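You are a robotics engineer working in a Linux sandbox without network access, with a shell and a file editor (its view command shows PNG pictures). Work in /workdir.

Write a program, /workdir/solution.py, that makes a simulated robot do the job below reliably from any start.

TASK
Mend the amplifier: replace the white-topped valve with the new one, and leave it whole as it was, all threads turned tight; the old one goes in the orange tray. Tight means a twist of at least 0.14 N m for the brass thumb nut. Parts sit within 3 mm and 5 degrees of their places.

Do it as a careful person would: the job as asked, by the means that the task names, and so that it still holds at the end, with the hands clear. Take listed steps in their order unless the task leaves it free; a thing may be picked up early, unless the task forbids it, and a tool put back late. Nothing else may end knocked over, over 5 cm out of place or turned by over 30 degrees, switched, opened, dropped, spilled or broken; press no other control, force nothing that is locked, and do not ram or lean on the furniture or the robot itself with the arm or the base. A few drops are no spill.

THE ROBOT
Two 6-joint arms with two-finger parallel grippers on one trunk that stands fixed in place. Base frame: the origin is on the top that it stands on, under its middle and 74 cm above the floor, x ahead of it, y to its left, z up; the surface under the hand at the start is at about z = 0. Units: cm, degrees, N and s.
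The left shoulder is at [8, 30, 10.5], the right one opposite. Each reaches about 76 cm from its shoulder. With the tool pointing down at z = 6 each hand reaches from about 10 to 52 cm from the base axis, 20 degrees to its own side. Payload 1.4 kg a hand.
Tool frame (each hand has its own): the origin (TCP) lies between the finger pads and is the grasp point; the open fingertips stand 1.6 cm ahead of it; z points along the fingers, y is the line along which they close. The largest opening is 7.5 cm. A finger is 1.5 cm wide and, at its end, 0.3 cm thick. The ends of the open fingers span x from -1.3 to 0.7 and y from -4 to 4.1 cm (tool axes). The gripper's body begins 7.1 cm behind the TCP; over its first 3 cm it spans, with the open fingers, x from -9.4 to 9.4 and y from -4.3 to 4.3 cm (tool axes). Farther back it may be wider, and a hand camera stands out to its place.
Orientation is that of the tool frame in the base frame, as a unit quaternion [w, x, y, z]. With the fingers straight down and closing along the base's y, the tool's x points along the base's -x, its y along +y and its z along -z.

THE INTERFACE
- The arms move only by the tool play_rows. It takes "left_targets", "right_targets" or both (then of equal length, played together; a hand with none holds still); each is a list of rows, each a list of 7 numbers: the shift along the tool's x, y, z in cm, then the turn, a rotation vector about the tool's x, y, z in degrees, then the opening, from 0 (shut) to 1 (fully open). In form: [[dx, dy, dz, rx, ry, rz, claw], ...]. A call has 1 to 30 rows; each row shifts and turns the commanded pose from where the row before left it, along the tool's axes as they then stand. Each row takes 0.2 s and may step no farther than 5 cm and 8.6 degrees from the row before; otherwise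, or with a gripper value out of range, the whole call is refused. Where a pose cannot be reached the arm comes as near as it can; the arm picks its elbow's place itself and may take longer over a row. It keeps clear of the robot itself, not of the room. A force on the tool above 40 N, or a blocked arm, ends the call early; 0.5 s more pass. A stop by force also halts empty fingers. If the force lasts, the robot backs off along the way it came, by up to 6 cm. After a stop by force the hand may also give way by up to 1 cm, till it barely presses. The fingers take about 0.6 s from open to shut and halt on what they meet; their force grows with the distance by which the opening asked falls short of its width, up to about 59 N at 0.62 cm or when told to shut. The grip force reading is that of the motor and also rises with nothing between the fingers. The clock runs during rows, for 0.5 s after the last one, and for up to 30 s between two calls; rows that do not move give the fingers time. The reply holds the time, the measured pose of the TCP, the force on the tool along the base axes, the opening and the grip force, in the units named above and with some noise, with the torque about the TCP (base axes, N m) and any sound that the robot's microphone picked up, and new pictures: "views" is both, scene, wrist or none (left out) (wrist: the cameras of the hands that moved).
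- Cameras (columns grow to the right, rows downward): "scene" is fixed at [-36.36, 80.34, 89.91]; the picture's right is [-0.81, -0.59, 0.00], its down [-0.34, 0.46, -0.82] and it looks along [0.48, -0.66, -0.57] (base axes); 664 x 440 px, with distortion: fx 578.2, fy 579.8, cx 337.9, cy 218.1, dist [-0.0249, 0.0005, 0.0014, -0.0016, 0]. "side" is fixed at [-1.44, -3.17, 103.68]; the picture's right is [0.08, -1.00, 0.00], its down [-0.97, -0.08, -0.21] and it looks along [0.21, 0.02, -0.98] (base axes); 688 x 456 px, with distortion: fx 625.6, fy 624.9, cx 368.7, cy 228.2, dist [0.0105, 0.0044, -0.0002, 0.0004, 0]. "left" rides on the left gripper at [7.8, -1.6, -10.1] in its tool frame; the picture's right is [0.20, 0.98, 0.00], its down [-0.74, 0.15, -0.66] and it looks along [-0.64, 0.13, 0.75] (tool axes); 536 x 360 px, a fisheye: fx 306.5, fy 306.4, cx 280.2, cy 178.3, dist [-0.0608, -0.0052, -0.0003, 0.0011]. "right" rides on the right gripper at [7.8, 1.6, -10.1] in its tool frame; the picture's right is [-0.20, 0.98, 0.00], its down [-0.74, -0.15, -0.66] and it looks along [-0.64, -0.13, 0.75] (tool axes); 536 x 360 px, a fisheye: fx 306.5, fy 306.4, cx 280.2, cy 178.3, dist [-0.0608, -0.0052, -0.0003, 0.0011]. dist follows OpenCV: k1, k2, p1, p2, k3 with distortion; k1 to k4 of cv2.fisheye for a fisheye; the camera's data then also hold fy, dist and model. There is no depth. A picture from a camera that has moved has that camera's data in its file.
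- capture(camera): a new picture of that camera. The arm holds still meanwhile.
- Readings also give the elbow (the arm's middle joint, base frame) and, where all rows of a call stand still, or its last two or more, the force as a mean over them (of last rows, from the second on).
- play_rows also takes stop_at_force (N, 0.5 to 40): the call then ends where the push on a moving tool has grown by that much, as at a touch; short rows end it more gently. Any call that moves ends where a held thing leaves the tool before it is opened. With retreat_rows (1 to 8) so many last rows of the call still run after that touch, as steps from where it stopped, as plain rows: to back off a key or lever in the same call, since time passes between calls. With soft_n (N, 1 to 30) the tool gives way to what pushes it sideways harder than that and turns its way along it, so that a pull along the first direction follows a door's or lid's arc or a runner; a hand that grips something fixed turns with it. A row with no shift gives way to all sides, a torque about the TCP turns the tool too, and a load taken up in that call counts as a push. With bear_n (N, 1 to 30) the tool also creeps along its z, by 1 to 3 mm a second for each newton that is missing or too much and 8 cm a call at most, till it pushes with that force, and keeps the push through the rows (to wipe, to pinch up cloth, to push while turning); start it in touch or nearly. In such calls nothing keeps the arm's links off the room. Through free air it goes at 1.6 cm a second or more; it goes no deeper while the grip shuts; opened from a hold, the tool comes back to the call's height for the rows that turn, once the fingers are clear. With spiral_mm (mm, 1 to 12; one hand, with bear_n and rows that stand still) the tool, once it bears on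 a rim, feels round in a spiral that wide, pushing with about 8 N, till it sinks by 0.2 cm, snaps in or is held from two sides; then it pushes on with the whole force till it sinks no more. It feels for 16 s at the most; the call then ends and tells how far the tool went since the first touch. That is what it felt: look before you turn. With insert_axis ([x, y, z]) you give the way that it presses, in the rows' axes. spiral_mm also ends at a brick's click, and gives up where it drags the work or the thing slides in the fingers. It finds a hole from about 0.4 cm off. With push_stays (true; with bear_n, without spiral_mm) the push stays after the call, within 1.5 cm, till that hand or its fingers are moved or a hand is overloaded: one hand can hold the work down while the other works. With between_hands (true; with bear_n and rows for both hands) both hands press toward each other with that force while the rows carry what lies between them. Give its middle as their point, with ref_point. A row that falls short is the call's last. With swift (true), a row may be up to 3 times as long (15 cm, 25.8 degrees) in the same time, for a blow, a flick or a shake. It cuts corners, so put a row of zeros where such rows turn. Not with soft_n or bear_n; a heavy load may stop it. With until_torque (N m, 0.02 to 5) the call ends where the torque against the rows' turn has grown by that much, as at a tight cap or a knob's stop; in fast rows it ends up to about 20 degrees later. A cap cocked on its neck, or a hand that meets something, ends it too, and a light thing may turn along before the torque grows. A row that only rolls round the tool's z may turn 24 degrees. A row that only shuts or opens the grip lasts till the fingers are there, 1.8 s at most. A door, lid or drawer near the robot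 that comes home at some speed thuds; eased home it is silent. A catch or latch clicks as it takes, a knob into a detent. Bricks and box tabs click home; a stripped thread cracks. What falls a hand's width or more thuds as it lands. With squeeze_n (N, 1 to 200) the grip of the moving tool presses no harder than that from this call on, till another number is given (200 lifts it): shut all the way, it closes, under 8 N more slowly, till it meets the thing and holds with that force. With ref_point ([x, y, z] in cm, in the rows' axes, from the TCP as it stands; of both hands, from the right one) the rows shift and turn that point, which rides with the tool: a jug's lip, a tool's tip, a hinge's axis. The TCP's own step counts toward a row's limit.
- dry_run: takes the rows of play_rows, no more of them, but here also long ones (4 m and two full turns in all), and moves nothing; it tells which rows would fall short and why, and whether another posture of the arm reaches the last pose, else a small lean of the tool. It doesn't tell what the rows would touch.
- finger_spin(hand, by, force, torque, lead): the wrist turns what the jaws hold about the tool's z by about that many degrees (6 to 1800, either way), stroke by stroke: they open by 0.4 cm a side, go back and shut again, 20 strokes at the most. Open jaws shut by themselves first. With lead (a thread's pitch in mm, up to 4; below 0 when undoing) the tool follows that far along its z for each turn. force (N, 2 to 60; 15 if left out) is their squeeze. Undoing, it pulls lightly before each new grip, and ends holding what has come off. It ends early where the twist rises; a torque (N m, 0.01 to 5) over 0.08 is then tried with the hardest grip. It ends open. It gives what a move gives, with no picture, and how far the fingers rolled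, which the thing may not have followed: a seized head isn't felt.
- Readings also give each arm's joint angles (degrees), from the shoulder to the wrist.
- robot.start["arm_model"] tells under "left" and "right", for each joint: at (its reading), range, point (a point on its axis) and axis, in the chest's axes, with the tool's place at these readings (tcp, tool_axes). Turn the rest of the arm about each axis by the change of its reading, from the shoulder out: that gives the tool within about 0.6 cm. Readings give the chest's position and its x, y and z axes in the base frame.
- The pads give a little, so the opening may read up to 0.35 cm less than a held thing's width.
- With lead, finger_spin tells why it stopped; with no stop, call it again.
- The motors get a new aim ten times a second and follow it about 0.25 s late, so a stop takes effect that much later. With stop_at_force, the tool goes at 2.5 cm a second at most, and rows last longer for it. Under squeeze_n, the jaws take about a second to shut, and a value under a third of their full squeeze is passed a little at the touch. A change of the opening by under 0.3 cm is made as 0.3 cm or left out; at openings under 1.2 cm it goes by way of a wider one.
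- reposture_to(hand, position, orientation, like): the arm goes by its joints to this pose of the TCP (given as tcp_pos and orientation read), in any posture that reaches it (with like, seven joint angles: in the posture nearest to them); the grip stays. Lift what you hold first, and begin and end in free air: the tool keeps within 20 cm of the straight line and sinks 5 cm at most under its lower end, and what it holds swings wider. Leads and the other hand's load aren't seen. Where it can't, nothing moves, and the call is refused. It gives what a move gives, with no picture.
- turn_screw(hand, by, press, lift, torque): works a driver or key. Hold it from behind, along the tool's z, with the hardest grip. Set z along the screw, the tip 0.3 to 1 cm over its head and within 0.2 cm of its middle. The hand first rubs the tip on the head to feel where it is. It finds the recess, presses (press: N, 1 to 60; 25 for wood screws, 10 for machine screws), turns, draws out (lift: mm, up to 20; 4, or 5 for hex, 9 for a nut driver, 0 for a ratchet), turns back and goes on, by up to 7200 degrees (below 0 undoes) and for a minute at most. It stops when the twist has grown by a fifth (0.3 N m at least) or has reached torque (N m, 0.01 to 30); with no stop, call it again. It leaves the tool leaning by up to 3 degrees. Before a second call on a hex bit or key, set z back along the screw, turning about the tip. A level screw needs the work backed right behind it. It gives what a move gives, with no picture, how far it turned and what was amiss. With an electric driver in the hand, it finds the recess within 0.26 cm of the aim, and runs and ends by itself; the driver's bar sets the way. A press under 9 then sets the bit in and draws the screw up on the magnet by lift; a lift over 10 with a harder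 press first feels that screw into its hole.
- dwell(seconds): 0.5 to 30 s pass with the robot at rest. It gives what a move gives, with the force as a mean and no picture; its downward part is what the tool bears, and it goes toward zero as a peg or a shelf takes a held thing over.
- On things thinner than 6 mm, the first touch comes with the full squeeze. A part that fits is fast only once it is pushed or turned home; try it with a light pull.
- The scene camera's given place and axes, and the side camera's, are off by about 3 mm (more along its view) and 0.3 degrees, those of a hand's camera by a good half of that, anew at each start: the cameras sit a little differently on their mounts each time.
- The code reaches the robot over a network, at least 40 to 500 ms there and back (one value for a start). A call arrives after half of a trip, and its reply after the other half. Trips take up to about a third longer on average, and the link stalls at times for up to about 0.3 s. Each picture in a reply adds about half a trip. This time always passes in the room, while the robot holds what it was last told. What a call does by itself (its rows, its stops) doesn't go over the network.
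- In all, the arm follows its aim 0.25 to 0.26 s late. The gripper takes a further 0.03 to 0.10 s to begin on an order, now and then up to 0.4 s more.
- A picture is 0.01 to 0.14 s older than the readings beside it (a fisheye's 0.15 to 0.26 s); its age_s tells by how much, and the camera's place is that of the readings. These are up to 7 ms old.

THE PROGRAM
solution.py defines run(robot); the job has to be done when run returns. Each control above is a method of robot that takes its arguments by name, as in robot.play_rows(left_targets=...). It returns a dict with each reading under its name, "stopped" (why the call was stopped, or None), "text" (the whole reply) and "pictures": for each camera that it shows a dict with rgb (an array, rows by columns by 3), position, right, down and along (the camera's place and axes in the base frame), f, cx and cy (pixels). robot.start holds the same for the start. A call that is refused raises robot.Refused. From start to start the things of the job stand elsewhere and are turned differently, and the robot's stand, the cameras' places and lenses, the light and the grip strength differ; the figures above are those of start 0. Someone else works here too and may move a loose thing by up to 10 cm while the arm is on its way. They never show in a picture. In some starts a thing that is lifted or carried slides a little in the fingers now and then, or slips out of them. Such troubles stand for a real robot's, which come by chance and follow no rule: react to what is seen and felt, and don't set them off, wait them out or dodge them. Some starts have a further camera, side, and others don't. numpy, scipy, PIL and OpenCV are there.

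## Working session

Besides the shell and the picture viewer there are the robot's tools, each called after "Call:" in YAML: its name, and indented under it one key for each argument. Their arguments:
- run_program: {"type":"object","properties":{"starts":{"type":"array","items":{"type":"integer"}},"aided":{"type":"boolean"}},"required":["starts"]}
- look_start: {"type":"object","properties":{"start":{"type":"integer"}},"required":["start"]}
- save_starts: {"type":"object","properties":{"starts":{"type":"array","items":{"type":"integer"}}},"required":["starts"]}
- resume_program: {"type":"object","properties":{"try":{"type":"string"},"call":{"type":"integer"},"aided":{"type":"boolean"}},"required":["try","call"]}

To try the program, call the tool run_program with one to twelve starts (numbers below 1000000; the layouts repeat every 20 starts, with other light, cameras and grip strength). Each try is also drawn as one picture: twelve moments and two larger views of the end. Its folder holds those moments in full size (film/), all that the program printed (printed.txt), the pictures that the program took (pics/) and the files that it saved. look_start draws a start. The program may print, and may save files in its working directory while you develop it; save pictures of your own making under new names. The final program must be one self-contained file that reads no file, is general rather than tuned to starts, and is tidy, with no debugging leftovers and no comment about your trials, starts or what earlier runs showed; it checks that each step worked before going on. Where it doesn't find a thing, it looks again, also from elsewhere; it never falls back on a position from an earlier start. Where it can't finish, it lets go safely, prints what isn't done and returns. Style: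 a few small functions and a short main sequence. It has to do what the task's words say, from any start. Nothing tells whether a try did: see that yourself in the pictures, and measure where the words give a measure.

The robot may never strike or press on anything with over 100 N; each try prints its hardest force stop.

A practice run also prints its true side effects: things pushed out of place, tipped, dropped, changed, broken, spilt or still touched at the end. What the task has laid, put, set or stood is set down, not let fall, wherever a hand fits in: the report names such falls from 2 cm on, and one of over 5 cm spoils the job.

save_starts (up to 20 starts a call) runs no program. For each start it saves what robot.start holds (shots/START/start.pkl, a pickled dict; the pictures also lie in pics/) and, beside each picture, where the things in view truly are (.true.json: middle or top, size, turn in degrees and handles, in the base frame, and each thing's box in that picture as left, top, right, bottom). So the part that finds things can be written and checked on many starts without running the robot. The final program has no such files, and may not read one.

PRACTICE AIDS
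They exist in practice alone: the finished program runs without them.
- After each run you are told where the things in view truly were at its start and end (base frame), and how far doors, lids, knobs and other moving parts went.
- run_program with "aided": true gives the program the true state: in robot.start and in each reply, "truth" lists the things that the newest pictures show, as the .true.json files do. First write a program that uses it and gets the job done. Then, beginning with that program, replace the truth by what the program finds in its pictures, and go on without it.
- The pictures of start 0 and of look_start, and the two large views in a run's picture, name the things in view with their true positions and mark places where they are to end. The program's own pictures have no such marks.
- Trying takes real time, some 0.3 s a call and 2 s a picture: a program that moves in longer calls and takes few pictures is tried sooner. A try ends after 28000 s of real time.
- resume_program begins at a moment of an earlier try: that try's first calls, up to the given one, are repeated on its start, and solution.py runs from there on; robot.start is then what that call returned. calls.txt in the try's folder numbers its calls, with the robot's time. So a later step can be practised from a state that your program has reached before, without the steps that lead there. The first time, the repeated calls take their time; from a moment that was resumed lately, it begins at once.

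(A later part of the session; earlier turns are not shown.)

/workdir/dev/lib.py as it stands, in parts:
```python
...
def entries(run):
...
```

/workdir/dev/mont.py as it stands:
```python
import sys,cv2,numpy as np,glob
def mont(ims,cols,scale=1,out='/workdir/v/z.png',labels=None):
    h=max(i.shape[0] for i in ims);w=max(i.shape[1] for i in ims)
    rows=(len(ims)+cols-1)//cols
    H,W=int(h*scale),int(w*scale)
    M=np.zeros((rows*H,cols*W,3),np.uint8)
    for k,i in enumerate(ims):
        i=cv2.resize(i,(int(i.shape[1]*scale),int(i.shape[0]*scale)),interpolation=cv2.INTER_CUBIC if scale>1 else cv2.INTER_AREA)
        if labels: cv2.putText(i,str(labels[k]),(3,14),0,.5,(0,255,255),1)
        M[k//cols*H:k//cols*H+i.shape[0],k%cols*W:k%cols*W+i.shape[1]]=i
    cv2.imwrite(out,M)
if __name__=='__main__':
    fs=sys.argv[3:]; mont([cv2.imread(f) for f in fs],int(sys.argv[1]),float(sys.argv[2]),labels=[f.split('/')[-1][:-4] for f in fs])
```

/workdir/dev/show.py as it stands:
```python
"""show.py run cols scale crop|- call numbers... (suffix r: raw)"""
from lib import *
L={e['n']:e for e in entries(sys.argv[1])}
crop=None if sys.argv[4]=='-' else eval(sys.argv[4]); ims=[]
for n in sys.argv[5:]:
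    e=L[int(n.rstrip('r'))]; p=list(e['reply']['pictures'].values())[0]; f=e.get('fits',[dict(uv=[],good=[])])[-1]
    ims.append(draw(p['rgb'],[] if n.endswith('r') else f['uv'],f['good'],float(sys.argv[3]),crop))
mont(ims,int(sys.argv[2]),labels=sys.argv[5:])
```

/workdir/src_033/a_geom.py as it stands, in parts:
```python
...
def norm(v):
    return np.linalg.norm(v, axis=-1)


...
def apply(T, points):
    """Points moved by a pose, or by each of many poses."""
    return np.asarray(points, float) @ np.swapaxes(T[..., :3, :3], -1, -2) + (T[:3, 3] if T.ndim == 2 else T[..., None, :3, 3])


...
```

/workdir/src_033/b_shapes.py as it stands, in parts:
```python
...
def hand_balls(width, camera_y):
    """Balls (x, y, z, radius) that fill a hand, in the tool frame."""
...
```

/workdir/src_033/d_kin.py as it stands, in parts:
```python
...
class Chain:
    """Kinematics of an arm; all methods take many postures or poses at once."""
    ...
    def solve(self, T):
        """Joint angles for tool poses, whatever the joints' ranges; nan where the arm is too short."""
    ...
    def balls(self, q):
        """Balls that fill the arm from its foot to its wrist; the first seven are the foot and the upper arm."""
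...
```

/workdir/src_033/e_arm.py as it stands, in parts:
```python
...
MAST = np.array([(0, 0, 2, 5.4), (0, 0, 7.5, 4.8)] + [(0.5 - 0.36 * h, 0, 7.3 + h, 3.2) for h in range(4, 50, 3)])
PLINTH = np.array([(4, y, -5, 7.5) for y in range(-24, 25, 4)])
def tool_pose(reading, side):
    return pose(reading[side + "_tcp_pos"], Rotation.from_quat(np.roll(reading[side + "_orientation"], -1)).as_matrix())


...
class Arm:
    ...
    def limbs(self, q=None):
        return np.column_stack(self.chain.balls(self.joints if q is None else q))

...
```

```bash
cd /workdir; sed -n 195,300p runs/033_start0/log.txt | cut -c1-220; echo ------; sed -n 255,315p runs/033_start1/log.txt | cut -c1-200
```

```text
===== plug_in 0 t 659.3 call 335
  viewpoint left [ 15.15 -22.42   1.47] 3.7
  #340 look le valve 0.69/36
roll [(97, 102), (88, 18), (63, 186), (49, 294)] [-22.58   6.96 -14.97]
  viewpoint left [ 15.19 -22.44   1.47] 3.6
  #342 look le valve 0.84/43
roll [(183, 102), (160, 18), (116, 186), (86, 294)] [-23.85   7.23 -15.63]
  viewpoint left [ 15.19 -22.48   1.47] 3.2
  #344 look le valve 0.80/40
roll [(274, 102), (250, 18), (167, 186), (134, 294)] [-25.15   5.64 -14.11]
direct new valve -inf left [ 0.26 -0.26  8.25] tilt 10 [20.29 -0.51  4.  ] lean 0
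handover -3.9918271504467873 ('right', 'tilt 90 cam -1.0', array([29.77, -0.4 , 13.2 ]), array([-0.52,  0.53,  0.67]), 'tilt 10 yaw -45')
  #347 look ri ampli 0.42/126 valve 0.00/0 valve 0.00/0 valve 0.00/84
  #347 look ri ampli 0.42/126 valve 0.00/0 valve 0.00/0
  #347 look ri ampli 0.42/126 valve 0.00/0 valve 0.00/0 valve 0.00/85
  #347 look ri ampli 0.42/126 valve 0.00/0 valve 0.00/0
MISHAP the new valve is not where it was [('plug_in', 1868), ('bring', 1568), ('pick', 1494), ('reach', 1457), ('confirm', 1078)]
===== plug_in 1 t 694.2 call 347
  carve scene 2
  carve side 2
candidates amplifier [(0.48, 23.5, -1.0, 270), (0.39, 24.0, -1.0, 90), (0.38, 32.0, -2.0, 80), (0.36, 16.0, -0.5, 270)]
recognise amplifier [0.62 0.15 0.59 0.27] [20.28 -0.56 -0.  ] lean 0
  #355 look sc ampli 0.64/69
  carve scene 2
  #356 look sc ampli 0.63/68 valve 0.00/0 valve 0.29/7
  carve scene 2
  #357 look si ampli 0.53/322 valve 0.79/33 valve 0.42/36
  #357 look si ampli 0.51/323 valve 0.79/33
  carve side 2
  viewpoint left [ 15.22 -22.42   0.  ] 3.9
  #359 look le ampli 0.88/275 valve 0.88/25 valve 0.81/63
  carve left 2
candidates new valve [(0.41, 17.5, -16.5, 350)]
  viewpoint left [ 16.47 -16.32   1.38] 3.5
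recognise new valve [ 0.75  0.33  0.71  0.71  0.72 -0.44  0.51 -0.5   0.35  0.25  0.43  0.25  0.25  0.25] [ 12.85 -15.51   1.47] lean 90
  viewpoint left [ 16.47 -16.32   1.38] 3.9
recognise new valve [ 0.73  0.37  0.68  0.66  0.66  0.65  0.67  0.54  0.33  0.37 -0.63  0.27  0.42  0.26] [ 12.74 -15.61   1.47] lean 90
  viewpoint right [ 16.47 -16.32   1.38] 4.1
recognise new valve [ 0.69  0.34  0.64  0.63  0.62  0.63  0.65  0.61 -0.74  0.32 -0.78  0.26 -0.72  0.37] [ 12.64 -15.58   1.47] lean 90
  #366 look ri valve 0.76/46
  carve right 2
  viewpoint left [ 12.49 -15.54   1.47] 3.9
  #369 look le valve 0.88/48
roll [(78, 42), (41, 318), (8, 132), (7, 120)] [-23.5    5.67  -9.39]
  viewpoint right [ 12.45 -15.69   1.47] 4.3
  #372 look ri valve 0.91/53
roll [(249, 42), (128, 318), (80, 132), (11, 222)] [-18.08  -1.26 -13.26]
  viewpoint right [ 12.46 -15.49   1.47] 4.3
  #374 look ri valve 0.92/53
roll [(405, 48), (213, 318), (163, 138), (50, 222)] [-19.69  -2.74 -10.93]
direct new valve -inf left [ 0.26 -0.26  8.25] tilt 10 [20.48 -0.53  4.  ] lean 0
handover -3.7306410630725892 ('right', 'tilt 90 cam -1.0', array([30.78, 13.2 , 16.66]), array([-0.63,  0.11,  0.77]), 'tilt 10 yaw -0')
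MISHAP no free way for the right arm [('plug_in', 1868), ('bring', 1568), ('pick', 1494), ('reach', 1456), ('travel', 740)]
===== plug_in 2 t 771.4 call 374
  carve scene 2
  carve side 2
candidates amplifier [(0.48, 23.5, -1.0, 270), (0.39, 24.5, -1.0, 90), (0.38, 32.0, -1.5, 90), (0.36, 15.5, -1.0, 270)]
recognise amplifier [0.6  0.16 0.6  0.27] [20.21 -0.47 -0.  ] lean 0
  #382 look sc ampli 0.66/67
  carve scene 2
  #383 look sc ampli 0.64/70 valve 0.00/0 valve 0.29/7
  carve scene 2
  #384 look si ampli 0.63/322 valve 0.79/33 valve 0.67/36
  carve side 2
  viewpoint left [ 12.45 -15.49   0.  ] 4.1
  #386 look le ampli 0.63/226 valve 0.00/0 valve 0.85/59
  carve left 2
candidates new valve [(0.41, 17.5, -16.5, 350)]
  viewpoint left [ 16.47 -16.32   1.38] 3.6
recognise new valve [ 0.72  0.28  0.59  0.58  0.58  0.6   0.59  0.48  0.28 -0.8   0.31  0.21  0.26 -0.72] [ 12.7  -15.91   1.47] lean 90
  viewpoint left [ 16.47 -16.32   1.38] 4.0
recognise new valve [ 0.75  0.25  0.64  0.64  0.65  0.63  0.65  0.63  0.27  0.36  0.31  0.28  0.31 -0.69] [ 12.7  -15.72   1.47] lean 90
  viewpoint right [ 16.47 -16.32   1.38] 3.6
recognise new valve [ 0.73  0.26  0.63  0.64  0.64  0.63  0.64  0.63  0.24  0.23  0.28  0.29  0.24 -0.75] [ 12.66 -15.64   1.47] lean 90
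  #393 look ri valve 0.85/54
  carve right 2
  viewpoint left [ 12.61 -15.52   1.47] 3.9
  #396 look le valve 0.94/48
roll [(108, 42), (74, 318), (55, 138), (21, 228)] [-19.01   0.91 -14.91]
  viewpoint left [ 12.65 -15.66   1.47] 4.2
  #398 look le valve 0.90/50
roll [(219, 42), (152, 312), (110, 138), (52, 234)] [-19.39   1.   -13.82]
  viewpoint right [ 12.75 -15.7    1.47] 4.3
  #401 look ri valve 0.89/36
roll [(347, 42), (202, 312), (169, 138), (104, 234)] [-18.67  -6.95  -9.92]
direct new valve -inf left [ 0.26 -0.26  8.25] tilt 10 [20.44 -0.6   4.  ] lean 0
handover -3.1165185020971253 ('right', 'tilt 105 cam 1.0', array([ 27.47, -10.4 ,  18.17]), array([-0.66,  0.67,  0.34]), 'tilt 10 yaw -0')
  #404 look ri ampli 0.62/309 valve 0.00/0 valve 0.66/58 valve 0.89/84
  #407 play_rows 903.9 ["right hand out of reach, approached as far as the arm can: row 6 (row 6: the arm would meet the robot's body; short by 0.6 cm and 0.0 degrees)"]
MISHAP the right arm was stopped [('plug_in', 1868), ('bring', 1568), ('pick', 1494), ('reach', 1459), ('settle', 771)]
===== plug_in 3 t 903.9 call 407
  carve scene 2
  carve side 2
candidates amplifier [(0.47, 23.5, -1.0, 270), (0.38, 24.0, -0.5, 90), (0.38, 32.5, -2.0, 80), (0.36, 15.5, -1.0, 270)]
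recognise amplifier [0.6  0.22 0.59 0.26] [20.14 -0.46 -0.  ] lean 0
  #414 look sc ampli 0.64/67
  carve scene 2
  #415 look sc ampli 0.63/70 valve 0.00/0 valve 0.25/8
  carve scene 2
  #416 look si ampli 0.66/322 valve 0.78/32 valve 0.72/36
  carve side 2
  viewpoint left [ 12.56 -15.48   0.  ] 4.0
  #418 look le ampli 0.56/246 valve 1.00/2 valve 0.93/55
  carve left 2
candidates new valve [(0.39, 17.5, -16.5, 350)]
  viewpoint right [ 16.47 -16.32   1.38] 3.3
------
  #424 look le ampli 0.80/509 valve 0.64/69 valve 0.87/76 valve 0.72/80
   misfit [-0.    0.03 -0.06] [ 0.06 -0.21 -0.14] [-0.1 -1.2  1.9]
  #426 look le ampli 0.79/507 valve 0.82/66 valve 0.86/78 valve 0.84/80
  #426 look le ampli 0.78/507 valve 0.82/66 valve 0.86/78 valve 0.82/80
   misfit [-0.01 -0.01  1.  ] [ 0.4   0.03 -0.44] [ 3.4 -5.4  8.2]
 lowered new valve 0 1.0
  #428 look le ampli 0.79/511 valve 0.72/68 valve 0.89/79 valve 0.88/80
   misfit [ 0.01 -0.01  0.59] [ 0.38 -0.27 -0.36] [ 1.1 -1.9  9.6]
  #430 look le ampli 0.77/510 valve 0.69/68 valve 0.90/81 valve 0.90/80
   misfit [ 0.02 -0.01  0.52] [ 0.48 -0.24 -0.16] [1.6 1.3 9.5]
  #432 look le ampli 0.78/509 valve 0.70/69 valve 0.85/82 valve 0.90/80
   misfit [ 0.02 -0.01  0.48] [ 0.5  -0.24 -0.04] [ 1.3  0.8 15.5]
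  #434 look le ampli 0.79/511 valve 0.75/69 valve 0.83/82 valve 0.89/80
   misfit [ 0.02 -0.01  0.41] [ 0.49 -0.05 -0.11] [ 0.6  1.3 18.2]
  #435 play_rows 780.1 ['heard: snap']
  #436 look le ampli 0.79/507 valve 0.74/78 valve 0.87/90 valve 0.89/80
   misfit [-0.01 -0.01 -0.04] [-0.09  0.28 -0.1 ] [ 3.2 -0.9 21.4]
  #439 look le ampli 0.28/508 valve 0.07/76 valve 0.18/84 valve 0.91/79
  #439 look le ampli 0.29/508 valve 0.18/84 valve 0.90/79
  #439 look le ampli 0.28/503 valve 0.90/78
  #439 look le valve 0.88/78
MISHAP the amplifier is not where it was [('plug_in', 1876), ('leave_seated', 1680), ('misfit', 1647)]
===== plug_in 1 t 782.8 call 439
  #441 play_rows 785.6 ['heard: pop']
  carve scene 2
  carve side 2
candidates amplifier [(0.58, 22.0, 4.0, 300), (0.43, 29.5, 8.5, 130), (0.39, 19.5, 14.0, 260), (0.38, 20.5, 1.5, 110)]
recognise amplifier [0.76 0.76 0.76 0.27] [19.32  3.   -0.  ] lean 0
  #446 look sc ampli 0.79/230
  carve scene 2
direct new valve -2.28 left [ 0.83 -0.23  8.11] tilt 22 [19.23  2.87  4.  ] lean 0
  #448 look le ampli 0.80/502 valve 0.74/54 valve 0.87/68 valve 0.58/83
  #448 look le ampli 0.80/501 valve 0.74/54 valve 0.87/68 valve 0.65/84
  #457 look le ampli 0.81/497 valve 0.71/66 valve 0.93/76 valve 0.84/81
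  #457 look le ampli 0.81/496 valve 0.71/66 valve 0.93/76 valve 0.82/80
   misfit [ 0.13 -0.08 -0.02] [-0.24 -0.17 -0.15] [-0.8  1.9 -1.7]
  #460 look le ampli 0.80/507 valve 0.66/68 valve 0.88/76 valve 0.79/82
  #460 look le ampli 0.80/507 valve 0.66/68 valve 0.88/76 valve 0.78/81
   misfit [-0.04 -0.02 -0.02] [-0.06  0.06 -0.21] [ 1.2 -5.7  2.8]
  #462 look le ampli 0.78/497 valve 0.72/67 valve 0.90/78 valve 0.85/80
  #462 look le ampli 0.78/497 valve 0.73/67 valve 0.90/78 valve 0.85/80
   misfit [-0.01  0.    1.02] [ 0.46 -0.02 -0.1 ] [ 1.4 -5.4  7.1]
 lowered new valve 0 1.02
  #464 look le ampli 0.77/509 valve 0.74/69 valve 0.90/81 valve 0.88/80
   misfit [-0.   -0.    0.57] [ 0.55 -0.09 -0.  ] [ 1.7 -0.1  9.1]
  #466 look le ampli 0.79/508 valve 0.70/69 valve 0.82/82 valve 0.89/80
   misfit [ 0.01 -0.    0.5 ] [0.5  0.05 0.07] [ 1.1  0.1 13. ]
  #468 look le ampli 0.78/510 valve 0.72/69 valve 0.84/82 valve 0.91/80
   misfit [ 0.01 -0.    0.45] [ 0.55  0.03 -0.1 ] [ 0.9 -1.5 15.7]
  #470 look le ampli 0.80/506 valve 0.77/70 valve 0.83/82 valve 0.91/80
   misfit [ 0.02 -0.    0.39] [ 0.36  0.02 -0.02] [ 0.  -0.3 18.7]
  #471 play_rows 817.1 ['heard: snap']
  #472 look le ampli 0.79/499 valve 0.72/81 valve 0.86/90 valve 0.94/80
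   misfit [-0.02 -0.01 -0.03] [-0.08  0.26 -0.04] [ 0.8 -1.1 20. ]
  #475 look le ampli 0.30/502 valve 0.09/78 valve 0.20/84 valve 0.87/79
  #475 look le ampli 0.30/506 valve 0.23/84 valve 0.87/79
  #475 look le ampli 0.30/498 valve 0.87/79
  #475 look le valve 0.86/78
MISHAP the amplifier is not where it was [('plug_in', 1876), ('leave_seated', 1680), ('misfit', 1647)]
===== plug_in 2 t 819.8 call 475
  #477 play_rows 822.6 ['heard: pop']
```

```bash
cd /workdir; sed -n 186,275p runs/033_start6/log.txt | cut -c1-260
```

```text
direct thumb nut -inf left [-0.2  -0.   -0.65] tilt 180 [ 18.78 -34.58   0.97] lean 80
handover -inf []
  viewpoint right [12.05 34.92  0.73] 3.2
  carve right 2
  viewpoint right [12.05 34.92  0.73] 3.8
  carve right 2
  viewpoint right [12.05 34.92  0.73] 3.6
  carve right 2
  viewpoint right [12.05 34.92  0.73] 2.8
  carve right 2
  viewpoint right [12.05 34.92  0.73] 1.6
  carve right 2
  viewpoint right [12.05 34.92  0.73] 1.8
  carve right 2
nudge thumb nut left -8.04623266011483 [11.25 34.95  2.2  14.45 34.95  2.2 ] tilt 35 [12.05 34.92  0.73]
MISHAP no way to bring the thumb nut to its place [('take_off', 2026), ('take_off', 1823), ('park', 1627), ('bring', 1576)]
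===== take_off 2 t 672.2 call 246
  carve scene 2
  carve side 2
candidates amplifier [(0.47, 17.5, 3.5, 280), (0.41, 15.5, -0.5, 310), (0.39, 13.5, 8.5, 230), (0.38, 15.5, -6.0, 250)]
recognise amplifier [0.69 0.7  0.42 0.33] [14.29  3.59  0.  ] lean 0
  #254 look sc ampli 0.81/54
  carve scene 2
  #255 look sc ampli 0.83/54 guard 0.86/28 nut 0.00/0 valve 0.29/7 valve 0.00/1 valve 0.00/0
  carve scene 2
  #256 look si ampli 0.78/127 guard 0.93/260 nut 0.87/15 valve 0.21/14 valve 0.64/11 valve 0.64/11
  #256 look si ampli 0.78/127 guard 0.94/260 nut 0.87/15 valve 0.64/11 valve 0.64/11
  carve side 2
  viewpoint right [12.05 34.92  0.  ] 3.1
  #258 look ri ampli 0.54/61 guard 0.98/125 nut 0.00/0 valve 0.00/0 valve 0.00/0 valve 0.00/0
  carve right 2
perch 0.12 [22.12 12.64  9.93]
candidates thumb nut [(0.62, 12.5, 43.0, 0), (0.6, 15.0, 34.0, 0), (0.4, 18.5, 41.5, 0), (0.29, 19.0, 47.5, 0)]
  viewpoint right [12.05 34.92  0.6 ] 1.6
recognise thumb nut [0.59 0.79 0.39 0.56 0.64 0.61 0.5  0.43 0.44 0.46] [14.84 34.96  1.46] lean 180
  viewpoint left [12.05 34.92  0.6 ] -4.7
recognise thumb nut [0.41 0.56 0.3  0.36 0.49 0.43 0.37 0.32 0.31 0.36] [14.85 34.96  1.46] lean 180
  viewpoint left [12.05 34.92  0.6 ] -4.8
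recognise thumb nut [0.31 0.44 0.19 0.27 0.38 0.37 0.26 0.25 0.22 0.26] [14.85 34.96  1.46] lean 180
  viewpoint left [12.5 43.   0.6] 3.8
recognise thumb nut [0.6  0.48 0.34 0.46 0.28 0.36 0.49 0.37 0.31 0.27] [12.42 43.44 -0.  ] lean 0
  viewpoint left [12.5 43.   0.6] 3.7
recognise thumb nut [0.27 0.39 0.33 0.24 0.26 0.19 0.26 0.26 0.25 0.38] [12.75 43.23  1.46] lean 180
  viewpoint left [12.5 43.   0.6] 3.8
recognise thumb nut [0.21 0.24 0.29 0.35 0.27 0.12 0.26 0.31 0.29 0.27] [11.21 42.39  1.03] lean 90
  viewpoint left [15.  34.   0.6] 1.2
recognise thumb nut [0.7  0.84 0.46 0.38 0.48 0.43 0.48 0.4  0.35 0.52] [14.84 34.67  1.46] lean 180
  viewpoint left [15.  34.   0.6] -4.7
recognise thumb nut [0.67 0.8  0.43 0.39 0.43 0.41 0.44 0.39 0.33 0.48] [14.85 34.68  1.46] lean 180
  viewpoint left [15.  34.   0.6] -4.8
recognise thumb nut [0.67 0.81 0.42 0.38 0.41 0.41 0.4  0.38 0.36 0.43] [14.85 34.68  1.46] lean 180
  #273 look le nut 1.00/33
  carve left 2
direct thumb nut -6.42 left [-0.01  0.04 -0.67] tilt 171 [20.5  33.18  1.62] lean 170
  #274 play_rows 750.2 ["left hand out of reach, approached as far as the arm can: row 16 (row 16: the arm would meet the robot's body; short by 0.3 cm and 0.0 degrees)"]
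MISHAP the left arm was stopped on its way [('take_off', 2026), ('take_off', 1823), ('park', 1627), ('bring', 1560), ('pick', 1494), ('reach', 1456), ('travel', 748)]
===== take_off 3 t 750.2 call 274
  carve scene 2
  carve side 2
candidates amplifier [(0.48, 17.5, 3.5, 280), (0.41, 15.5, -0.5, 310), (0.38, 15.5, -6.0, 250), (0.37, 43.5, -18.5, 310)]
recognise amplifier [0.7  0.7  0.36 0.31] [14.28  3.51  0.  ] lean 0
  #281 look sc ampli 0.85/53
  carve scene 2
  #282 look sc ampli 0.85/53 guard 0.89/28 nut 0.00/0 valve 0.14/7 valve 0.00/1 valve 0.00/0
  carve scene 2
  #283 look si ampli 0.75/129 guard 0.93/261 nut 0.87/15 valve 0.21/14 valve 0.64/11 valve 0.64/11
  #283 look si ampli 0.75/129 guard 0.93/261 nut 0.87/15 valve 0.64/11 valve 0.64/11
  carve side 2
  viewpoint right [14.86 34.69  0.  ] 3.0
  #285 look ri ampli 0.57/99 guard 0.94/139 nut 0.00/0 valve 0.00/0 valve 0.00/0 valve 0.00/0
  carve right 2
perch 0.12 [20.62 12.52  9.93]
candidates thumb nut [(0.61, 15.0, 34.0, 0), (0.4, 18.5, 41.5, 0), (0.32, 13.5, 43.0, 0), (0.3, 18.5, 47.5, 0)]
  viewpoint right [14.86 34.69  0.6 ] 2.3
recognise thumb nut [0.72 0.86 0.39 0.49 0.63 0.59 0.34 0.32 0.5  0.36] [15.03 34.87  1.46] lean 180
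  viewpoint left [14.86 34.69  0.6 ] 3.8
recognise thumb nut [0.59 0.85 0.4  0.47 0.53 0.63 0.43 0.34 0.48 0.43] [14.92 34.87  1.46] lean 180
  viewpoint left [14.86 34.69  0.6 ] 2.6
recognise thumb nut [0.62 0.84 0.38 0.45 0.42 0.5  0.42 0.39 0.4  0.43] [14.94 34.84  1.46] lean 180
  #293 look le nut 0.94/33
  carve left 2
direct thumb nut -6.55 left [ 0.08  0.08 -0.66] tilt 162 [27.87 36.59  1.62] lean 170
  #294 play_rows 808.8 ["left hand out of reach, approached as far as the arm can: row 29 (row 29: the arm would meet the robot's body; short by 0.9 cm and 1.0 degrees)"]
MISHAP the left arm was stopped on its way [('take_off', 2026), ('take_off', 1823), ('park', 1627), ('bring', 1560), ('pick', 1494), ('reach', 1456), ('travel', 748)]
===== take_off 4 t 808.8 call 294
  carve scene 2
  carve side 2
candidates amplifier [(0.47, 17.5, 3.5, 280), (0.41, 15.5, -0.5, 310), (0.38, 15.5, -6.0, 250), (0.37, 43.5, -18.5, 310)]
recognise amplifier [0.67 0.67 0.35 0.28] [14.27  3.51  0.  ] lean 0
  #301 look sc ampli 0.80/54
```

```bash
cd /workdir/dev; cat lib.py | head -60; python3 show.py 033_start1 2 1.2 - 436 439 472 475; sed -n 315,356p ../runs/033_start1/log.txt | cut -c1-150 | tail -22; python3 - <<'EOF'
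from lib import *
L={e['n']:e for e in entries('033_start1')}
for n in list(range(434,441))+list(range(470,477))+list(range(514,522)):
    e=L[n]; r=e['reply']
    print(n,e['control'],r.get('time'),r.get('left_tcp_pos'),r.get('left_orientation'),r.get('left_force'),r.get('left_joint angles'),[ (p.get('age_s')) for p in r['pictures'].values()])
EOF
```

```text
import glob,pickle,sys,time
sys.path.insert(0,'/workdir/dev')
for f in sorted(glob.glob('/workdir/src/[a-y]*.py')): exec(compile(open(f).read(),f,'exec'))
from mont import mont
np.set_printoptions(precision=2, suppress=True, linewidth=200)
class Pic(dict):
    def __getitem__(s,k):
        v=dict.__getitem__(s,k)
        return cv2.imread(v)[:,:,::-1] if k=='rgb' and isinstance(v,str) else v
def entries(run):
    d=glob.glob(f'/workdir/runs/{run}')[0]; f=open(d+'/log.pkl','rb'); L=[]
    try:
        while 1: L.append(pickle.load(f))
    except (EOFError,pickle.UnpicklingError): pass
    if isinstance(L[0],list): return L[0]
    pics=iter(sorted((p for p in glob.glob(d+'/pics/*.png') if '/000_' not in p),key=lambda p:int(p.split('/')[-1].split('_')[0])))
    for e in L[1:]:
        for c,p in (e['reply'].get('pictures') or {}).items():
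            e['reply']['pictures'][c]=Pic(p,rgb=next(pics,None))
    return L
def rpose(r,h):
    w,x,y,z=r[h+'_orientation']; return pose(r[h+'_tcp_pos'],Rotation.from_quat([x,y,z,w]).as_matrix())
def cpose(p): return pose(p['position'],Rotation.from_matrix(np.array([p['right'],p['down'],p['along']]).T).as_matrix())
def amp_truth(tr):
    g=[t for t in tr if t['name']=='valve amplifier'][0]; yaw=g['yaw']
    n=[np.array(t['centre']) for t in tr if t['name']=='brass thumb nut' and abs(t['centre'][2]-15.5)<.15]
    if len(n)==2:
        d=n[0]-n[1]; y=np.degrees(np.arctan2(d[1],d[0])); yaw=yaw+np.clip((y-yaw+90)%180-90,-.5,.5)
    return pose([*g['centre'][:2],0],[0,0,yaw])@pose((0,-3.2,0))
def draw(rgb,uv,good,s=2,crop=None):
    im=(255*(np.clip(rgb[:,:,::-1],0,255)/255.)**.75).astype(np.uint8); o=np.zeros(2)
    if crop is not None:
        x0,y0,x1,y1=map(int,crop); im=im[y0:y1,x0:x1]; o=np.array([x0,y0])
    im=cv2.resize(im,None,fx=s,fy=s,interpolation=cv2.INTER_CUBIC)
    for p,g in zip(uv,good): cv2.circle(im,tuple(np.round(((p-o+.5)*s-.5)*8).astype(int).tolist()),7,(0,255,0) if g else (255,0,255),-1,cv2.LINE_AA,3)
    return im
def overlay(view,s=2,crop=None):
    o,miss,trust=view.last
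    return draw(view.rgb,o.pixels(),(abs(miss)<1)&(trust>.2),s,crop)
   misfit [-0.   -0.01 -0.  ] [0.13 0.01 0.09] [-2.1 -0.7  1.1]
  #505 look le ampli 0.78/507 valve 0.72/67 valve 0.90/78 valve 0.84/80
  #505 look le ampli 0.78/507 valve 0.72/67 valve 0.90/78 valve 0.82/79
   misfit [-0.01  0.    0.98] [ 0.37 -0.07 -0.17] [-0.5 -1.4  4.8]
 lowered new valve 0 0.98
  #507 look le ampli 0.80/509 valve 0.74/68 valve 0.80/82 valve 0.94/81
   misfit [0.   0.   0.58] [ 0.4  -0.09 -0.11] [ 0.4 -0.9 10.3]
  #509 look le ampli 0.78/510 valve 0.75/69 valve 0.80/82 valve 0.91/81
   misfit [ 0.01 -0.    0.51] [ 0.47 -0.25 -0.02] [ 1.5 -0.1 12.5]
  #511 look le ampli 0.80/514 valve 0.77/69 valve 0.78/82 valve 0.93/81
   misfit [ 0.02 -0.    0.45] [ 0.45 -0.23  0.17] [ 0.8  3.  11.2]
  #513 look le ampli 0.79/511 valve 0.77/69 valve 0.80/82 valve 0.90/81
   misfit [ 0.02 -0.    0.38] [ 0.46 -0.16  0.06] [ 1.7  2.7 18. ]
  #514 play_rows 859.1 ['heard: snap']
  #515 look le ampli 0.79/498 valve 0.76/82 valve 0.82/90 valve 0.90/79
   misfit [-0.02 -0.   -0.03] [-0.04  0.17 -0.17] [ 2.3 -0.6 19.8]
  #518 look le ampli 0.79/505 valve 0.75/81 valve 0.86/91 valve 0.94/79
   misfit [-0.04  0.01 -0.03] [ 0.16  0.27 -0.33] [ 1.2  2.  -4.4]
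  #521 look le ampli 0.80/485 valve 0.58/62 valve 0.80/69 valve 0.79/86
  #521 look le ampli 0.80/484 valve 0.58/62 valve 0.79/68 valve 0.84/88
   misfit [-0.01  0.    0.  ] [ 0.   -0.    0.02] [-1.4  7.5 -6.4]
===== put_guard_on 0 t 864.8 call 521
434 capture None None None None None [0.245]
435 play_rows 780.1 [18.41, 3.28, 12.17] [0.181, -0.119, 0.976, 0.024] [3.2, -0.9, 21.4] [68.7, 3.6, 0.0, 100.5, 73.2, 110.8, 82.1] []
436 capture None None None None None [0.231]
437 play_rows 781.6 [18.5, 3.43, 12.08] [0.18, -0.12, 0.976, 0.026] [0.9, -2.5, 24.5] [68.4, 3.6, 0.0, 100.8, 73.2, 110.8, 82.0] []
438 play_rows 782.8 [18.78, 3.19, 12.39] [0.184, -0.123, 0.975, 0.017] [-0.2, -1.9, 0.9] [68.2, 3.3, 0.0, 100.4, 72.7, 111.0, 82.0] []
439 capture None None None None None [0.246]
440 reposture_to 784.0 [18.8, 3.2, 12.37] [0.184, -0.124, 0.975, 0.018] [-0.9, -1.8, 2.4] [68.2, 3.3, 0.0, 100.4, 72.8, 111.0, 82.0] []
470 capture None None None None None [0.241]
471 play_rows 817.1 [18.45, 3.3, 12.16] [0.182, -0.119, 0.976, 0.025] [0.8, -1.1, 20.0] [68.7, 3.7, 0.0, 100.5, 73.3, 111.0, 82.1] []
472 capture None None None None None [0.218]
473 play_rows 818.6 [18.52, 3.49, 11.97] [0.181, -0.12, 0.976, 0.03] [-0.6, -0.9, 22.1] [68.4, 3.9, 0.0, 100.7, 73.4, 111.0, 82.0] []
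474 play_rows 819.8 [18.73, 3.17, 12.37] [0.186, -0.122, 0.975, 0.019] [-0.7, 3.0, -3.6] [68.4, 3.5, 0.0, 100.4, 72.8, 111.2, 82.1] []
475 capture None None None None None [0.223]
476 reposture_to 821.0 [18.7, 3.16, 12.36] [0.185, -0.122, 0.975, 0.019] [-0.3, 0.9, 0.8] [68.4, 3.5, 0.0, 100.4, 72.8, 111.2, 82.1] []
514 play_rows 859.1 [18.41, 3.27, 12.15] [0.185, -0.115, 0.976, 0.025] [2.3, -0.6, 19.8] [69.0, 3.7, 0.0, 100.6, 73.2, 111.4, 82.0] []
515 capture None None None None None [0.232]
516 play_rows 860.6 [18.39, 3.42, 12.0] [0.185, -0.115, 0.976, 0.027] [1.5, -2.3, 23.2] [68.9, 3.7, 0.0, 100.9, 73.1, 111.4, 82.0] []
517 play_rows 861.8 [18.64, 3.13, 12.31] [0.189, -0.117, 0.975, 0.019] [1.2, 2.0, -4.4] [68.8, 3.4, 0.0, 100.5, 72.7, 111.6, 82.0] []
518 capture None None None None None [0.234]
519 play_rows 863.0 [18.62, 3.11, 12.36] [0.189, -0.118, 0.975, 0.019] [2.6, -2.9, 0.5] [68.9, 3.3, 0.0, 100.5, 72.7, 111.6, 82.0] []
520 play_rows 864.8 [18.78, 3.3, 16.14] [0.19, -0.118, 0.974, 0.017] [-1.4, 7.5, -6.4] [68.5, 3.5, 0.0, 91.7, 81.0, 111.7, 81.7] []
521 capture None None None None None [0.247]
```

View /workdir/v/z.png

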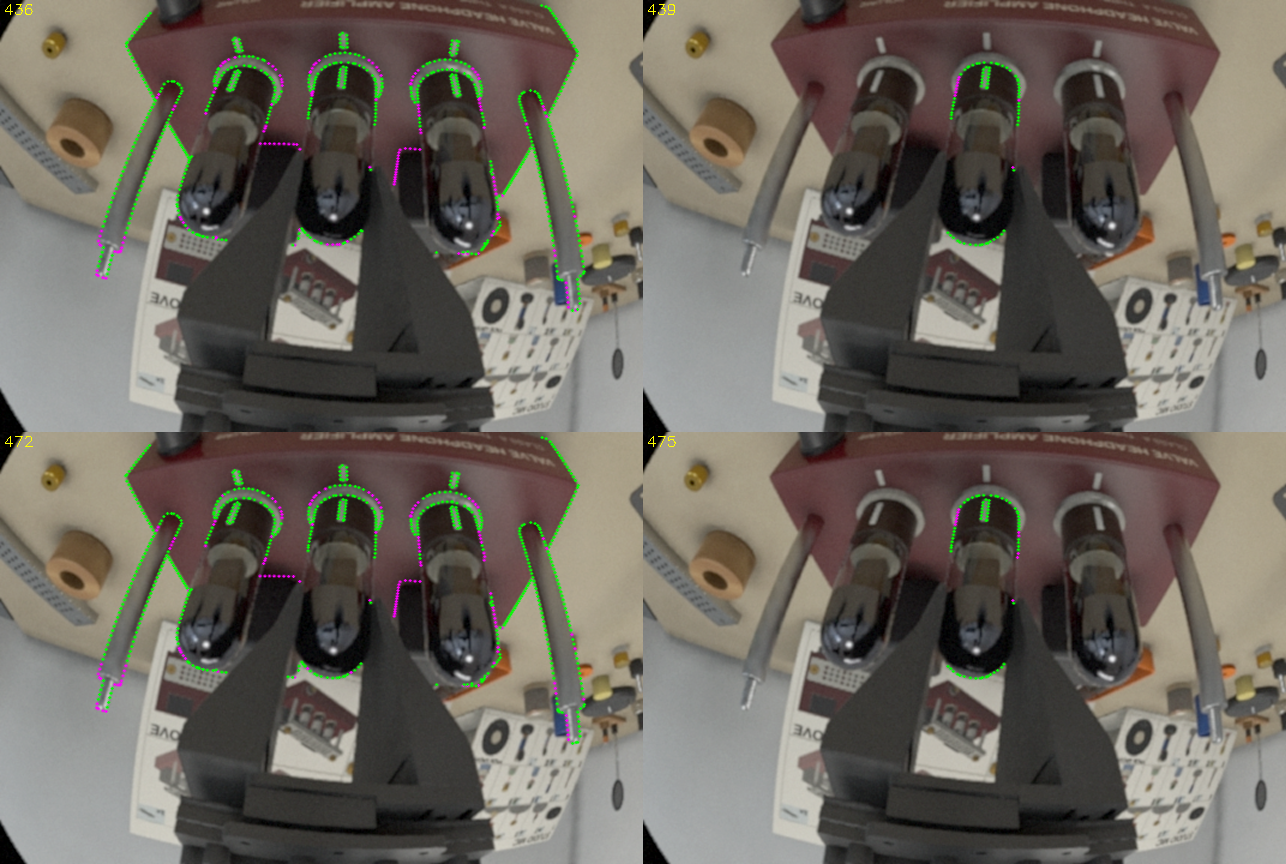

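```bash
cd /workdir; grep -h -o "would meet[^;]*" runs/0[23]*/log.txt | sort | uniq -c; grep "would meet" runs/0[23]*/log.txt | cut -c1-200 | tail -40; cat src/d_kin.py; grep -n "def hand_balls" -A22 src/b_shapes.py
```

```text
      4 would meet the other arm
     14 would meet the robot's body
runs/020_start14/log.txt:  #362 play_rows 695.9 ['left hand out of reach, approached as far as the arm can: row 6 (row 6: the arm would meet the other arm; short by 1.5 cm and 7.0 degrees)']
runs/020_start14/log.txt:  #363 play_rows 696.7 ['right hand out of reach, approached as far as the arm can: row 1 (row 1: the arm would meet the other arm; short by 1.0 cm and 0.0 degrees)']
runs/020_start14/log.txt:  #397 play_rows 776.7 ['left hand out of reach, approached as far as the arm can: row 25 (row 25: the arm would meet the other arm; short by 1.7 cm and 3.0 degrees)']
runs/024_start34/log.txt:  #369 play_rows 710.9 ['left hand out of reach, approached as far as the arm can: row 30 (row 30: the arm would meet the other arm; short by 1.5 cm and 3.0 degrees)']
runs/024_start37/log.txt:  #565 play_rows 1104.2 ["right hand out of reach, approached as far as the arm can: row 26 (row 26: the arm would meet the robot's body; short by 0.9 cm and 2.0 degrees)"]
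runs/024_start37/log.txt:  #607 play_rows 1214.6 ["right hand out of reach, approached as far as the arm can: row 19 (row 19: the arm would meet the robot's body; short by 1.6 cm and 3.0 degrees)"]
runs/024_start37/log.txt:  #650 play_rows 1336.1 ["left hand out of reach, approached as far as the arm can: row 18 (row 18: the arm would meet the robot's body; short by 1.4 cm and 5.0 degrees)"]
runs/024_start37/log.txt:  #691 play_rows 1447.5 ["right hand out of reach, approached as far as the arm can: row 12 (row 12: the arm would meet the robot's body; short by 0.8 cm and 2.0 degrees)"]
runs/024_start37/log.txt:  #738 play_rows 1583.7 ["right hand out of reach, approached as far as the arm can: row 15 (row 15: the arm would meet the robot's body; short by 0.3 cm and 1.0 degrees)"]
runs/025_start21/log.txt:  #457 play_rows 1254.2 ["right hand out of reach, approached as far as the arm can: row 25 (row 25: the arm would meet the robot's body; short by 1.2 cm and 2.0 degrees)"]
runs/026_start108/log.txt:  #644 play_rows 1243.2 ["right hand out of reach, approached as far as the arm can: row 13 (row 13: the arm would meet the robot's body; short by 0.8 cm and 3.0 degrees)"]
runs/027_start22/log.txt:  #733 play_rows 1272.6 ["left hand out of reach, approached as far as the arm can: row 13 (row 13: the arm would meet the robot's body; short by 0.5 cm and 2.0 degrees)"]
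runs/028_start122/log.txt:  #463 play_rows 1016.2 ["right hand out of reach, approached as far as the arm can: row 6 (row 6: the arm would meet the robot's body; short by 0.3 cm and 0.0 degrees)"]
runs/033_start0/log.txt:  #407 play_rows 903.9 ["right hand out of reach, approached as far as the arm can: row 6 (row 6: the arm would meet the robot's body; short by 0.6 cm and 0.0 degrees)"]
runs/033_start6/log.txt:  #274 play_rows 750.2 ["left hand out of reach, approached as far as the arm can: row 16 (row 16: the arm would meet the robot's body; short by 0.3 cm and 0.0 degrees)"]
runs/033_start6/log.txt:  #294 play_rows 808.8 ["left hand out of reach, approached as far as the arm can: row 29 (row 29: the arm would meet the robot's body; short by 0.9 cm and 1.0 degrees)"]
runs/033_start6/log.txt:  #345 play_rows 988.8 ["left hand out of reach, approached as far as the arm can: row 6 (row 6: the arm would meet the robot's body; short by 0.5 cm and 1.0 degrees)"]
runs/033_start6/log.txt:  #365 play_rows 1042.3 ["left hand out of reach, approached as far as the arm can: row 27 (row 27: the arm would meet the robot's body; short by 1.2 cm and 2.0 degrees)"]
# ---------------------------------------------------------------- the arms

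JOINTS = [0, 1, 3, 4, 5, 6]


class Chain:
    """Kinematics of an arm; all methods take many postures or poses at once."""

    def __init__(self, start, side):
        model = start["arm_model"][side]
        chest = pose(start["chest position"], np.transpose(start["chest axes"]))
        self.at = np.array(model["at"])[JOINTS]
        self.low, self.high = np.array(model["range"])[JOINTS].T
        self.points = apply(chest, np.array(model["point"])[JOINTS])
        self.axes = unit(np.array(model["axis"])[JOINTS] @ chest[:3, :3].T)
        self.home = chest @ pose(model["tcp"], Rotation.from_matrix(np.transpose(model["tool_axes"])).as_matrix())
        self.twists = np.zeros((6, 4, 4))
        self.twists[:, :3, :3] = np.cross(np.eye(3), self.axes[:, None])
        self.twists[:, :3, 3] = np.cross(self.points, self.axes)
        self.wrist = self.points[5] + self.axes[5] * ((self.points[4] - self.points[5]) @ self.axes[5])

    def turn(self, joint, angle):
        a, twist = np.radians(angle)[..., None, None], self.twists[joint]
        return np.eye(4) + np.sin(a) * twist + (1 - np.cos(a)) * (twist @ twist)

    def links(self, q):
        """The displacement of each link from the posture of the model."""
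        turns = self.turn(slice(None), q - self.at)
        return list(itertools.accumulate(np.moveaxis(turns, -3, 0), np.matmul))

    def tool(self, q):
        return self.links(q)[5] @ self.home

    def solve(self, T):
        """Joint angles for tool poses, whatever the joints' ranges; nan where the arm is too short."""
        p, (swing, pitch, _, _, yaw, roll) = self.points, self.axes
        G = T @ inv(self.home)
        d0 = angle_about(swing, self.wrist - p[0], (G @ [*self.wrist, 1])[..., :3] - p[0])
        G = self.turn(0, -d0) @ G
        pointing, rest = G[..., :3, :3] @ roll, angle_about(yaw, pitch, roll)
        d4 = np.sign(rest) * np.degrees(np.arccos(np.clip(pointing @ pitch, -1, 1))) - rest
        total = angle_about(pitch, self.turn(4, d4)[..., :3, :3] @ roll, pointing)
        hand = self.turn(3, total) @ self.turn(4, d4)
        d5 = angle_about(roll, yaw, (inv(hand) @ G)[..., :3, :3] @ yaw)
        reach = (G @ inv(hand @ self.turn(5, d5)) @ [*p[3], 1])[..., :3] - p[1]
        upper, fore = p[2] - p[1], p[3] - p[2]
        cosine = (norm(reach) ** 2 - upper @ upper - fore @ fore) / (2 * norm(upper) * norm(fore))
        d2 = np.degrees(np.arccos(np.where(np.abs(cosine) < 1, cosine, np.nan))) - angle_about(pitch, upper, fore)
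        d1 = angle_about(pitch, upper + self.turn(2, d2)[..., :3, :3] @ fore, reach)
        return self.at + np.stack([d0, d1, d2, total - d1 - d2, d4, d5], -1)

    def room(self, q):
        """Degrees left to the nearest end of a joint."""
        return np.nan_to_num(np.minimum(q - self.low, self.high - q).min(-1), nan=-99)

    def balls(self, q):
        """Balls that fill the arm from its foot to its wrist; the first seven are the foot and the upper arm."""
        p, links = self.points, self.links(q)
        across = unit(np.cross(p[3] - p[2], self.axes[1]))
        spots = [(0, p[0] - UP * 2, 5.5)] + [(1, p[1] + (p[2] - p[1]) * t, 5 - t * (t < 1)) for t in np.linspace(0, 1, 6)]
        spots += [(2, p[2] + (p[3] - p[2]) * t + across * 6 * (1 - t), 4) for t in np.linspace(0, 1, 6)]
        spots += [(3, self.wrist + unit(p[4] - self.wrist) * 6, 4)]
        centres = np.stack([(links[k] @ [*point, 1])[..., :3] for k, point, _ in spots], -2)
        return centres, np.array([radius for _, _, radius in spots])


138:def hand_balls(width, camera_y):
139-    """Balls (x, y, z, radius) that fill a hand, in the tool frame."""
140-    finger = [(0.4, 1.45, 0.2), (-0.7, 1.45, 0.2), (0.4, 0.3, 0.35), (-1.1, 0.3, 0.35), (0.3, -1.2, 0.5), (-1.9, -1.2, 0.5),
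141-              (0, -2.7, 0.8), (-2.9, -2.7, 0.8), (-0.3, -4.3, 1.2), (-4.5, -4.5, 1.1), (-0.4, -6, 1.45), (-3, -6, 1.45),
142-              (-6.3, -5.8, 1.3), (-8.5, -6.3, 1.3)]
143-    balls = [(x, s * (width / 2 + r), z, r) for x, z, r in finger for s in (-1, 1)]
144-    balls += [(x, y, -8.4, 1.7) for x in (-8, -4.4, -0.7) for y in (-3, 0, 3)]
145-    balls += [(-4.4, 0, z, 3.3) for z in (-11.5, -15, -18.5)] + [(-8.3, 0, -10.3, 1.5)]
146-    return np.array(balls + [(x, camera_y * x / 8, -12.3, 1.1) for x in (1.5, 3.5, 5.5)] + [(8.7, camera_y, -11.5, 2.3)])
147-
148-
```

```bash
cd /workdir/dev; cat > body1.py <<'EOF'
from lib import *
for run,ns in [('024_start37',[565,607,650,691,738]),('025_start21',[457]),('026_start108',[644]),('027_start22',[733]),('028_start122',[463]),('033_start0',[407]),('033_start6',[274,294,345,365])]:
    L=entries(run); st=L[0]['start']; E={e['n']:e for e in L}
    for n in ns:
        e=E[n]; side='left' if 'left_targets' in e['args'] else 'right'; r=e['reply']
        ch=Chain(st,side); T=tool_pose(r,side); q=ch.solve(T)
        hb=hand_balls(r[side+'_gripper_width'],-1.6 if side=='left' else 1.6); hand=apply(T,hb[:,:3]); limbs,sz=ch.balls(q)
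        def near(A,ra,B,rb):
            d=norm(A[:,None]-B[None])-ra[:,None]-rb; i,j=np.unravel_index(d.argmin(),d.shape); return '%.1f i%d %s j%d'%(d.min(),i,np.round(A[i],1),j)
        print(run,n,side,'q',np.round(q),'tcp',np.round(T[:3,3],1))
        print('    hand-mast',near(hand,hb[:,3],MAST[:,:3],MAST[:,3]),'| hand-plinth',near(hand,hb[:,3],PLINTH[:,:3],PLINTH[:,3]),'| hand-own',near(hand,hb[:,3],limbs[:7],sz[:7]))
        print('    limb-mast',near(limbs[7:],sz[7:],MAST[:,:3],MAST[:,3]),'| limb-own',near(limbs[11:],sz[11:],limbs[:3],sz[:3]))
EOF
python3 body1.py
```

```text
024_start37 565 right q [79. 38. 70. 43. 78. 47.] tcp [ 9.  22.   8.1]
    hand-mast 8.3 i44 [ 2.4 12.8 17. ] j3 | hand-plinth 4.9 i0 [ 8.6 22.4  6.6] j12 | hand-own 20.3 i39 [15.  15.1 24.7] j6
    limb-mast 12.3 i2 [11.3 -2.1 34.3] j7 | limb-own 28.2 i0 [13.2  7.7 31.2] j2
024_start37 607 right q [79. 29. 86. 27. 81. 47.] tcp [ 9.7 21.7  8.5]
    hand-mast 6.7 i44 [ 2.2 11.4 15.5] j3 | hand-plinth 5.7 i0 [ 9.5 22.3  7.2] j12 | hand-own 21.3 i39 [14.2 12.2 24.4] j6
    limb-mast 11.9 i3 [11.5 -0.4 33. ] j7 | limb-own 25.3 i0 [12.4  4.2 30.9] j2
024_start37 650 left q [  7.   3. 136.  80.  81.  48.] tcp [12.4 23.3  6. ]
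    hand-mast 18.9 i44 [15.8 17.2 18.8] j1 | hand-plinth 4.7 i3 [11.8 23.8  4.6] j12 | hand-own 2.2 i17 [14.6 24.7  9.7] j1
    limb-mast 30.0 i0 [12.6 29.2 41.8] j10 | limb-own 12.3 i0 [26.3 27.5 26.4] j2
024_start37 691 right q [76. 54. 41. 69. 67. 38.] tcp [ 9.7 21.7  7.8]
    hand-mast 10.5 i44 [ 5.9 13.1 18.9] j4 | hand-plinth 5.0 i0 [ 9.1 21.8  6.5] j11 | hand-own 15.0 i44 [ 5.9 13.1 18.9] j6
    limb-mast 12.8 i1 [12.8 -3.1 31.3] j6 | limb-own 31.7 i0 [16.6 12.  30. ] j2
024_start37 738 right q [75. 39. 69. 44. 67. 31.] tcp [11.  21.1  7.9]
    hand-mast 7.8 i44 [ 7.   9.8 16.1] j1 | hand-plinth 5.6 i0 [10.5 21.4  6.5] j11 | hand-own 19.4 i44 [ 7.   9.8 16.1] j6
    limb-mast 14.2 i2 [13.6 -2.  33.8] j7 | limb-own 28.3 i0 [16.1  7.5 30.6] j2
025_start21 457 right q [-16. -23. 141.  65.  98. -50.] tcp [ 15.6 -38.7   5.2]
    hand-mast 31.4 i30 [ 21.5 -30.9  12.2] j1 | hand-plinth 11.2 i1 [ 14.1 -37.5   3.7] j0 | hand-own 1.8 i21 [ 14.8 -35.2  10.9] j1
    limb-mast 22.9 i0 [ -0.3 -28.1  40.7] j11 | limb-own 10.5 i0 [ 17.2 -33.3  30.8] j2
026_start108 644 right q [ 79.  42.  72.  21. 116.  36.] tcp [21.9 26.2  6.2]
    hand-mast 14.0 i44 [ 9.5 18.9  7.3] j1 | hand-plinth 3.7 i44 [ 9.5 18.9  7.3] j11 | hand-own 21.8 i39 [14.2 17.7 21.4] j6
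    limb-mast 11.6 i2 [11.7 -0.3 31.8] j7 | limb-own 27.8 i0 [13.4  9.  27.6] j2
027_start22 733 left q [ 73. -25. 148.  63. 113. -69.] tcp [18.9 22.6  5.3]
    hand-mast 12.1 i30 [12.  14.   9.9] j1 | hand-plinth 4.7 i26 [ 8.8 19.1  7.6] j11 | hand-own 1.9 i31 [11.1 20.8 11.2] j1
    limb-mast 10.6 i6 [11.9 11.  18.1] j1 | limb-own 8.5 i0 [ 9.1 20.1 29. ] j2
028_start122 463 right q [ 92.  40.  72.  55. 122.  38.] tcp [10.8 16.   3.6]
    hand-mast 1.3 i44 [-0.6  8.4  8.4] j1 | hand-plinth 1.6 i1 [10.2 17.1  1.8] j10 | hand-own 19.6 i39 [ 3.2 15.3 21.1] j6
    limb-mast 5.4 i3 [ 4.6  4.4 30.7] j7 | limb-own 27.9 i0 [ 4.5  9.2 28.7] j2
033_start0 407 right q [ 85. -18. 145.  61. 105. -84.] tcp [ 15.6 -17.1   3.7]
    hand-mast 7.0 i28 [  6.6 -11.7   9.4] j1 | hand-plinth 3.7 i26 [  6.7 -11.4   7.2] j3 | hand-own 3.5 i23 [ 10.6 -19.2   9. ] j1
    limb-mast 6.1 i6 [ 8.  -8.1 17.8] j3 | limb-own 9.5 i0 [  7.1 -17.3  28.9] j2
033_start6 274 left q [-48. -23. 143.  64.  86.  25.] tcp [15.  35.6  4.2]
    hand-mast 25.6 i44 [14.1 28.1 16.5] j1 | hand-plinth 8.9 i1 [13.  35.6  2.7] j12 | hand-own 1.2 i21 [12.1 37.5 10. ] j1
    limb-mast 21.0 i0 [ 1.8 25.2 40.6] j10 | limb-own 10.0 i0 [13.7 38.6 30.2] j2
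033_start6 294 left q [  7. -18. 141.  66. 101. -37.] tcp [17.  34.4  4.8]
    hand-mast 26.7 i28 [21.5 25.1 10.8] j1 | hand-plinth 9.1 i2 [15.8 32.8  3.1] j12 | hand-own 1.4 i20 [15.8 30.6 10.4] j1
    limb-mast 25.9 i0 [ 1.9 30.5 41.3] j11 | limb-own 10.6 i0 [19.2 28.3 30. ] j2
033_start6 345 left q [-55.  -2. 136.  68.  81.  18.] tcp [15.1 35.9  3.9]
    hand-mast 30.2 i44 [15.5 32.3 18. ] j1 | hand-plinth 8.8 i1 [13.  35.4  2.7] j12 | hand-own 1.7 i44 [15.5 32.3 18. ] j2
    limb-mast 31.1 i0 [ 8.3 33.2 42.1] j10 | limb-own 12.2 i0 [17.  45.5 27.8] j2
033_start6 365 left q [  8. -19. 141.  67. 101. -36.] tcp [17.  34.1  5.2]
    hand-mast 26.5 i28 [21.4 24.8 11.3] j1 | hand-plinth 9.2 i2 [15.9 32.5  3.5] j12 | hand-own 1.3 i20 [15.7 30.3 10.7] j1
    limb-mast 25.8 i0 [ 1.3 30.7 41.1] j11 | limb-own 10.7 i0 [18.8 28.1 30.3] j2
```

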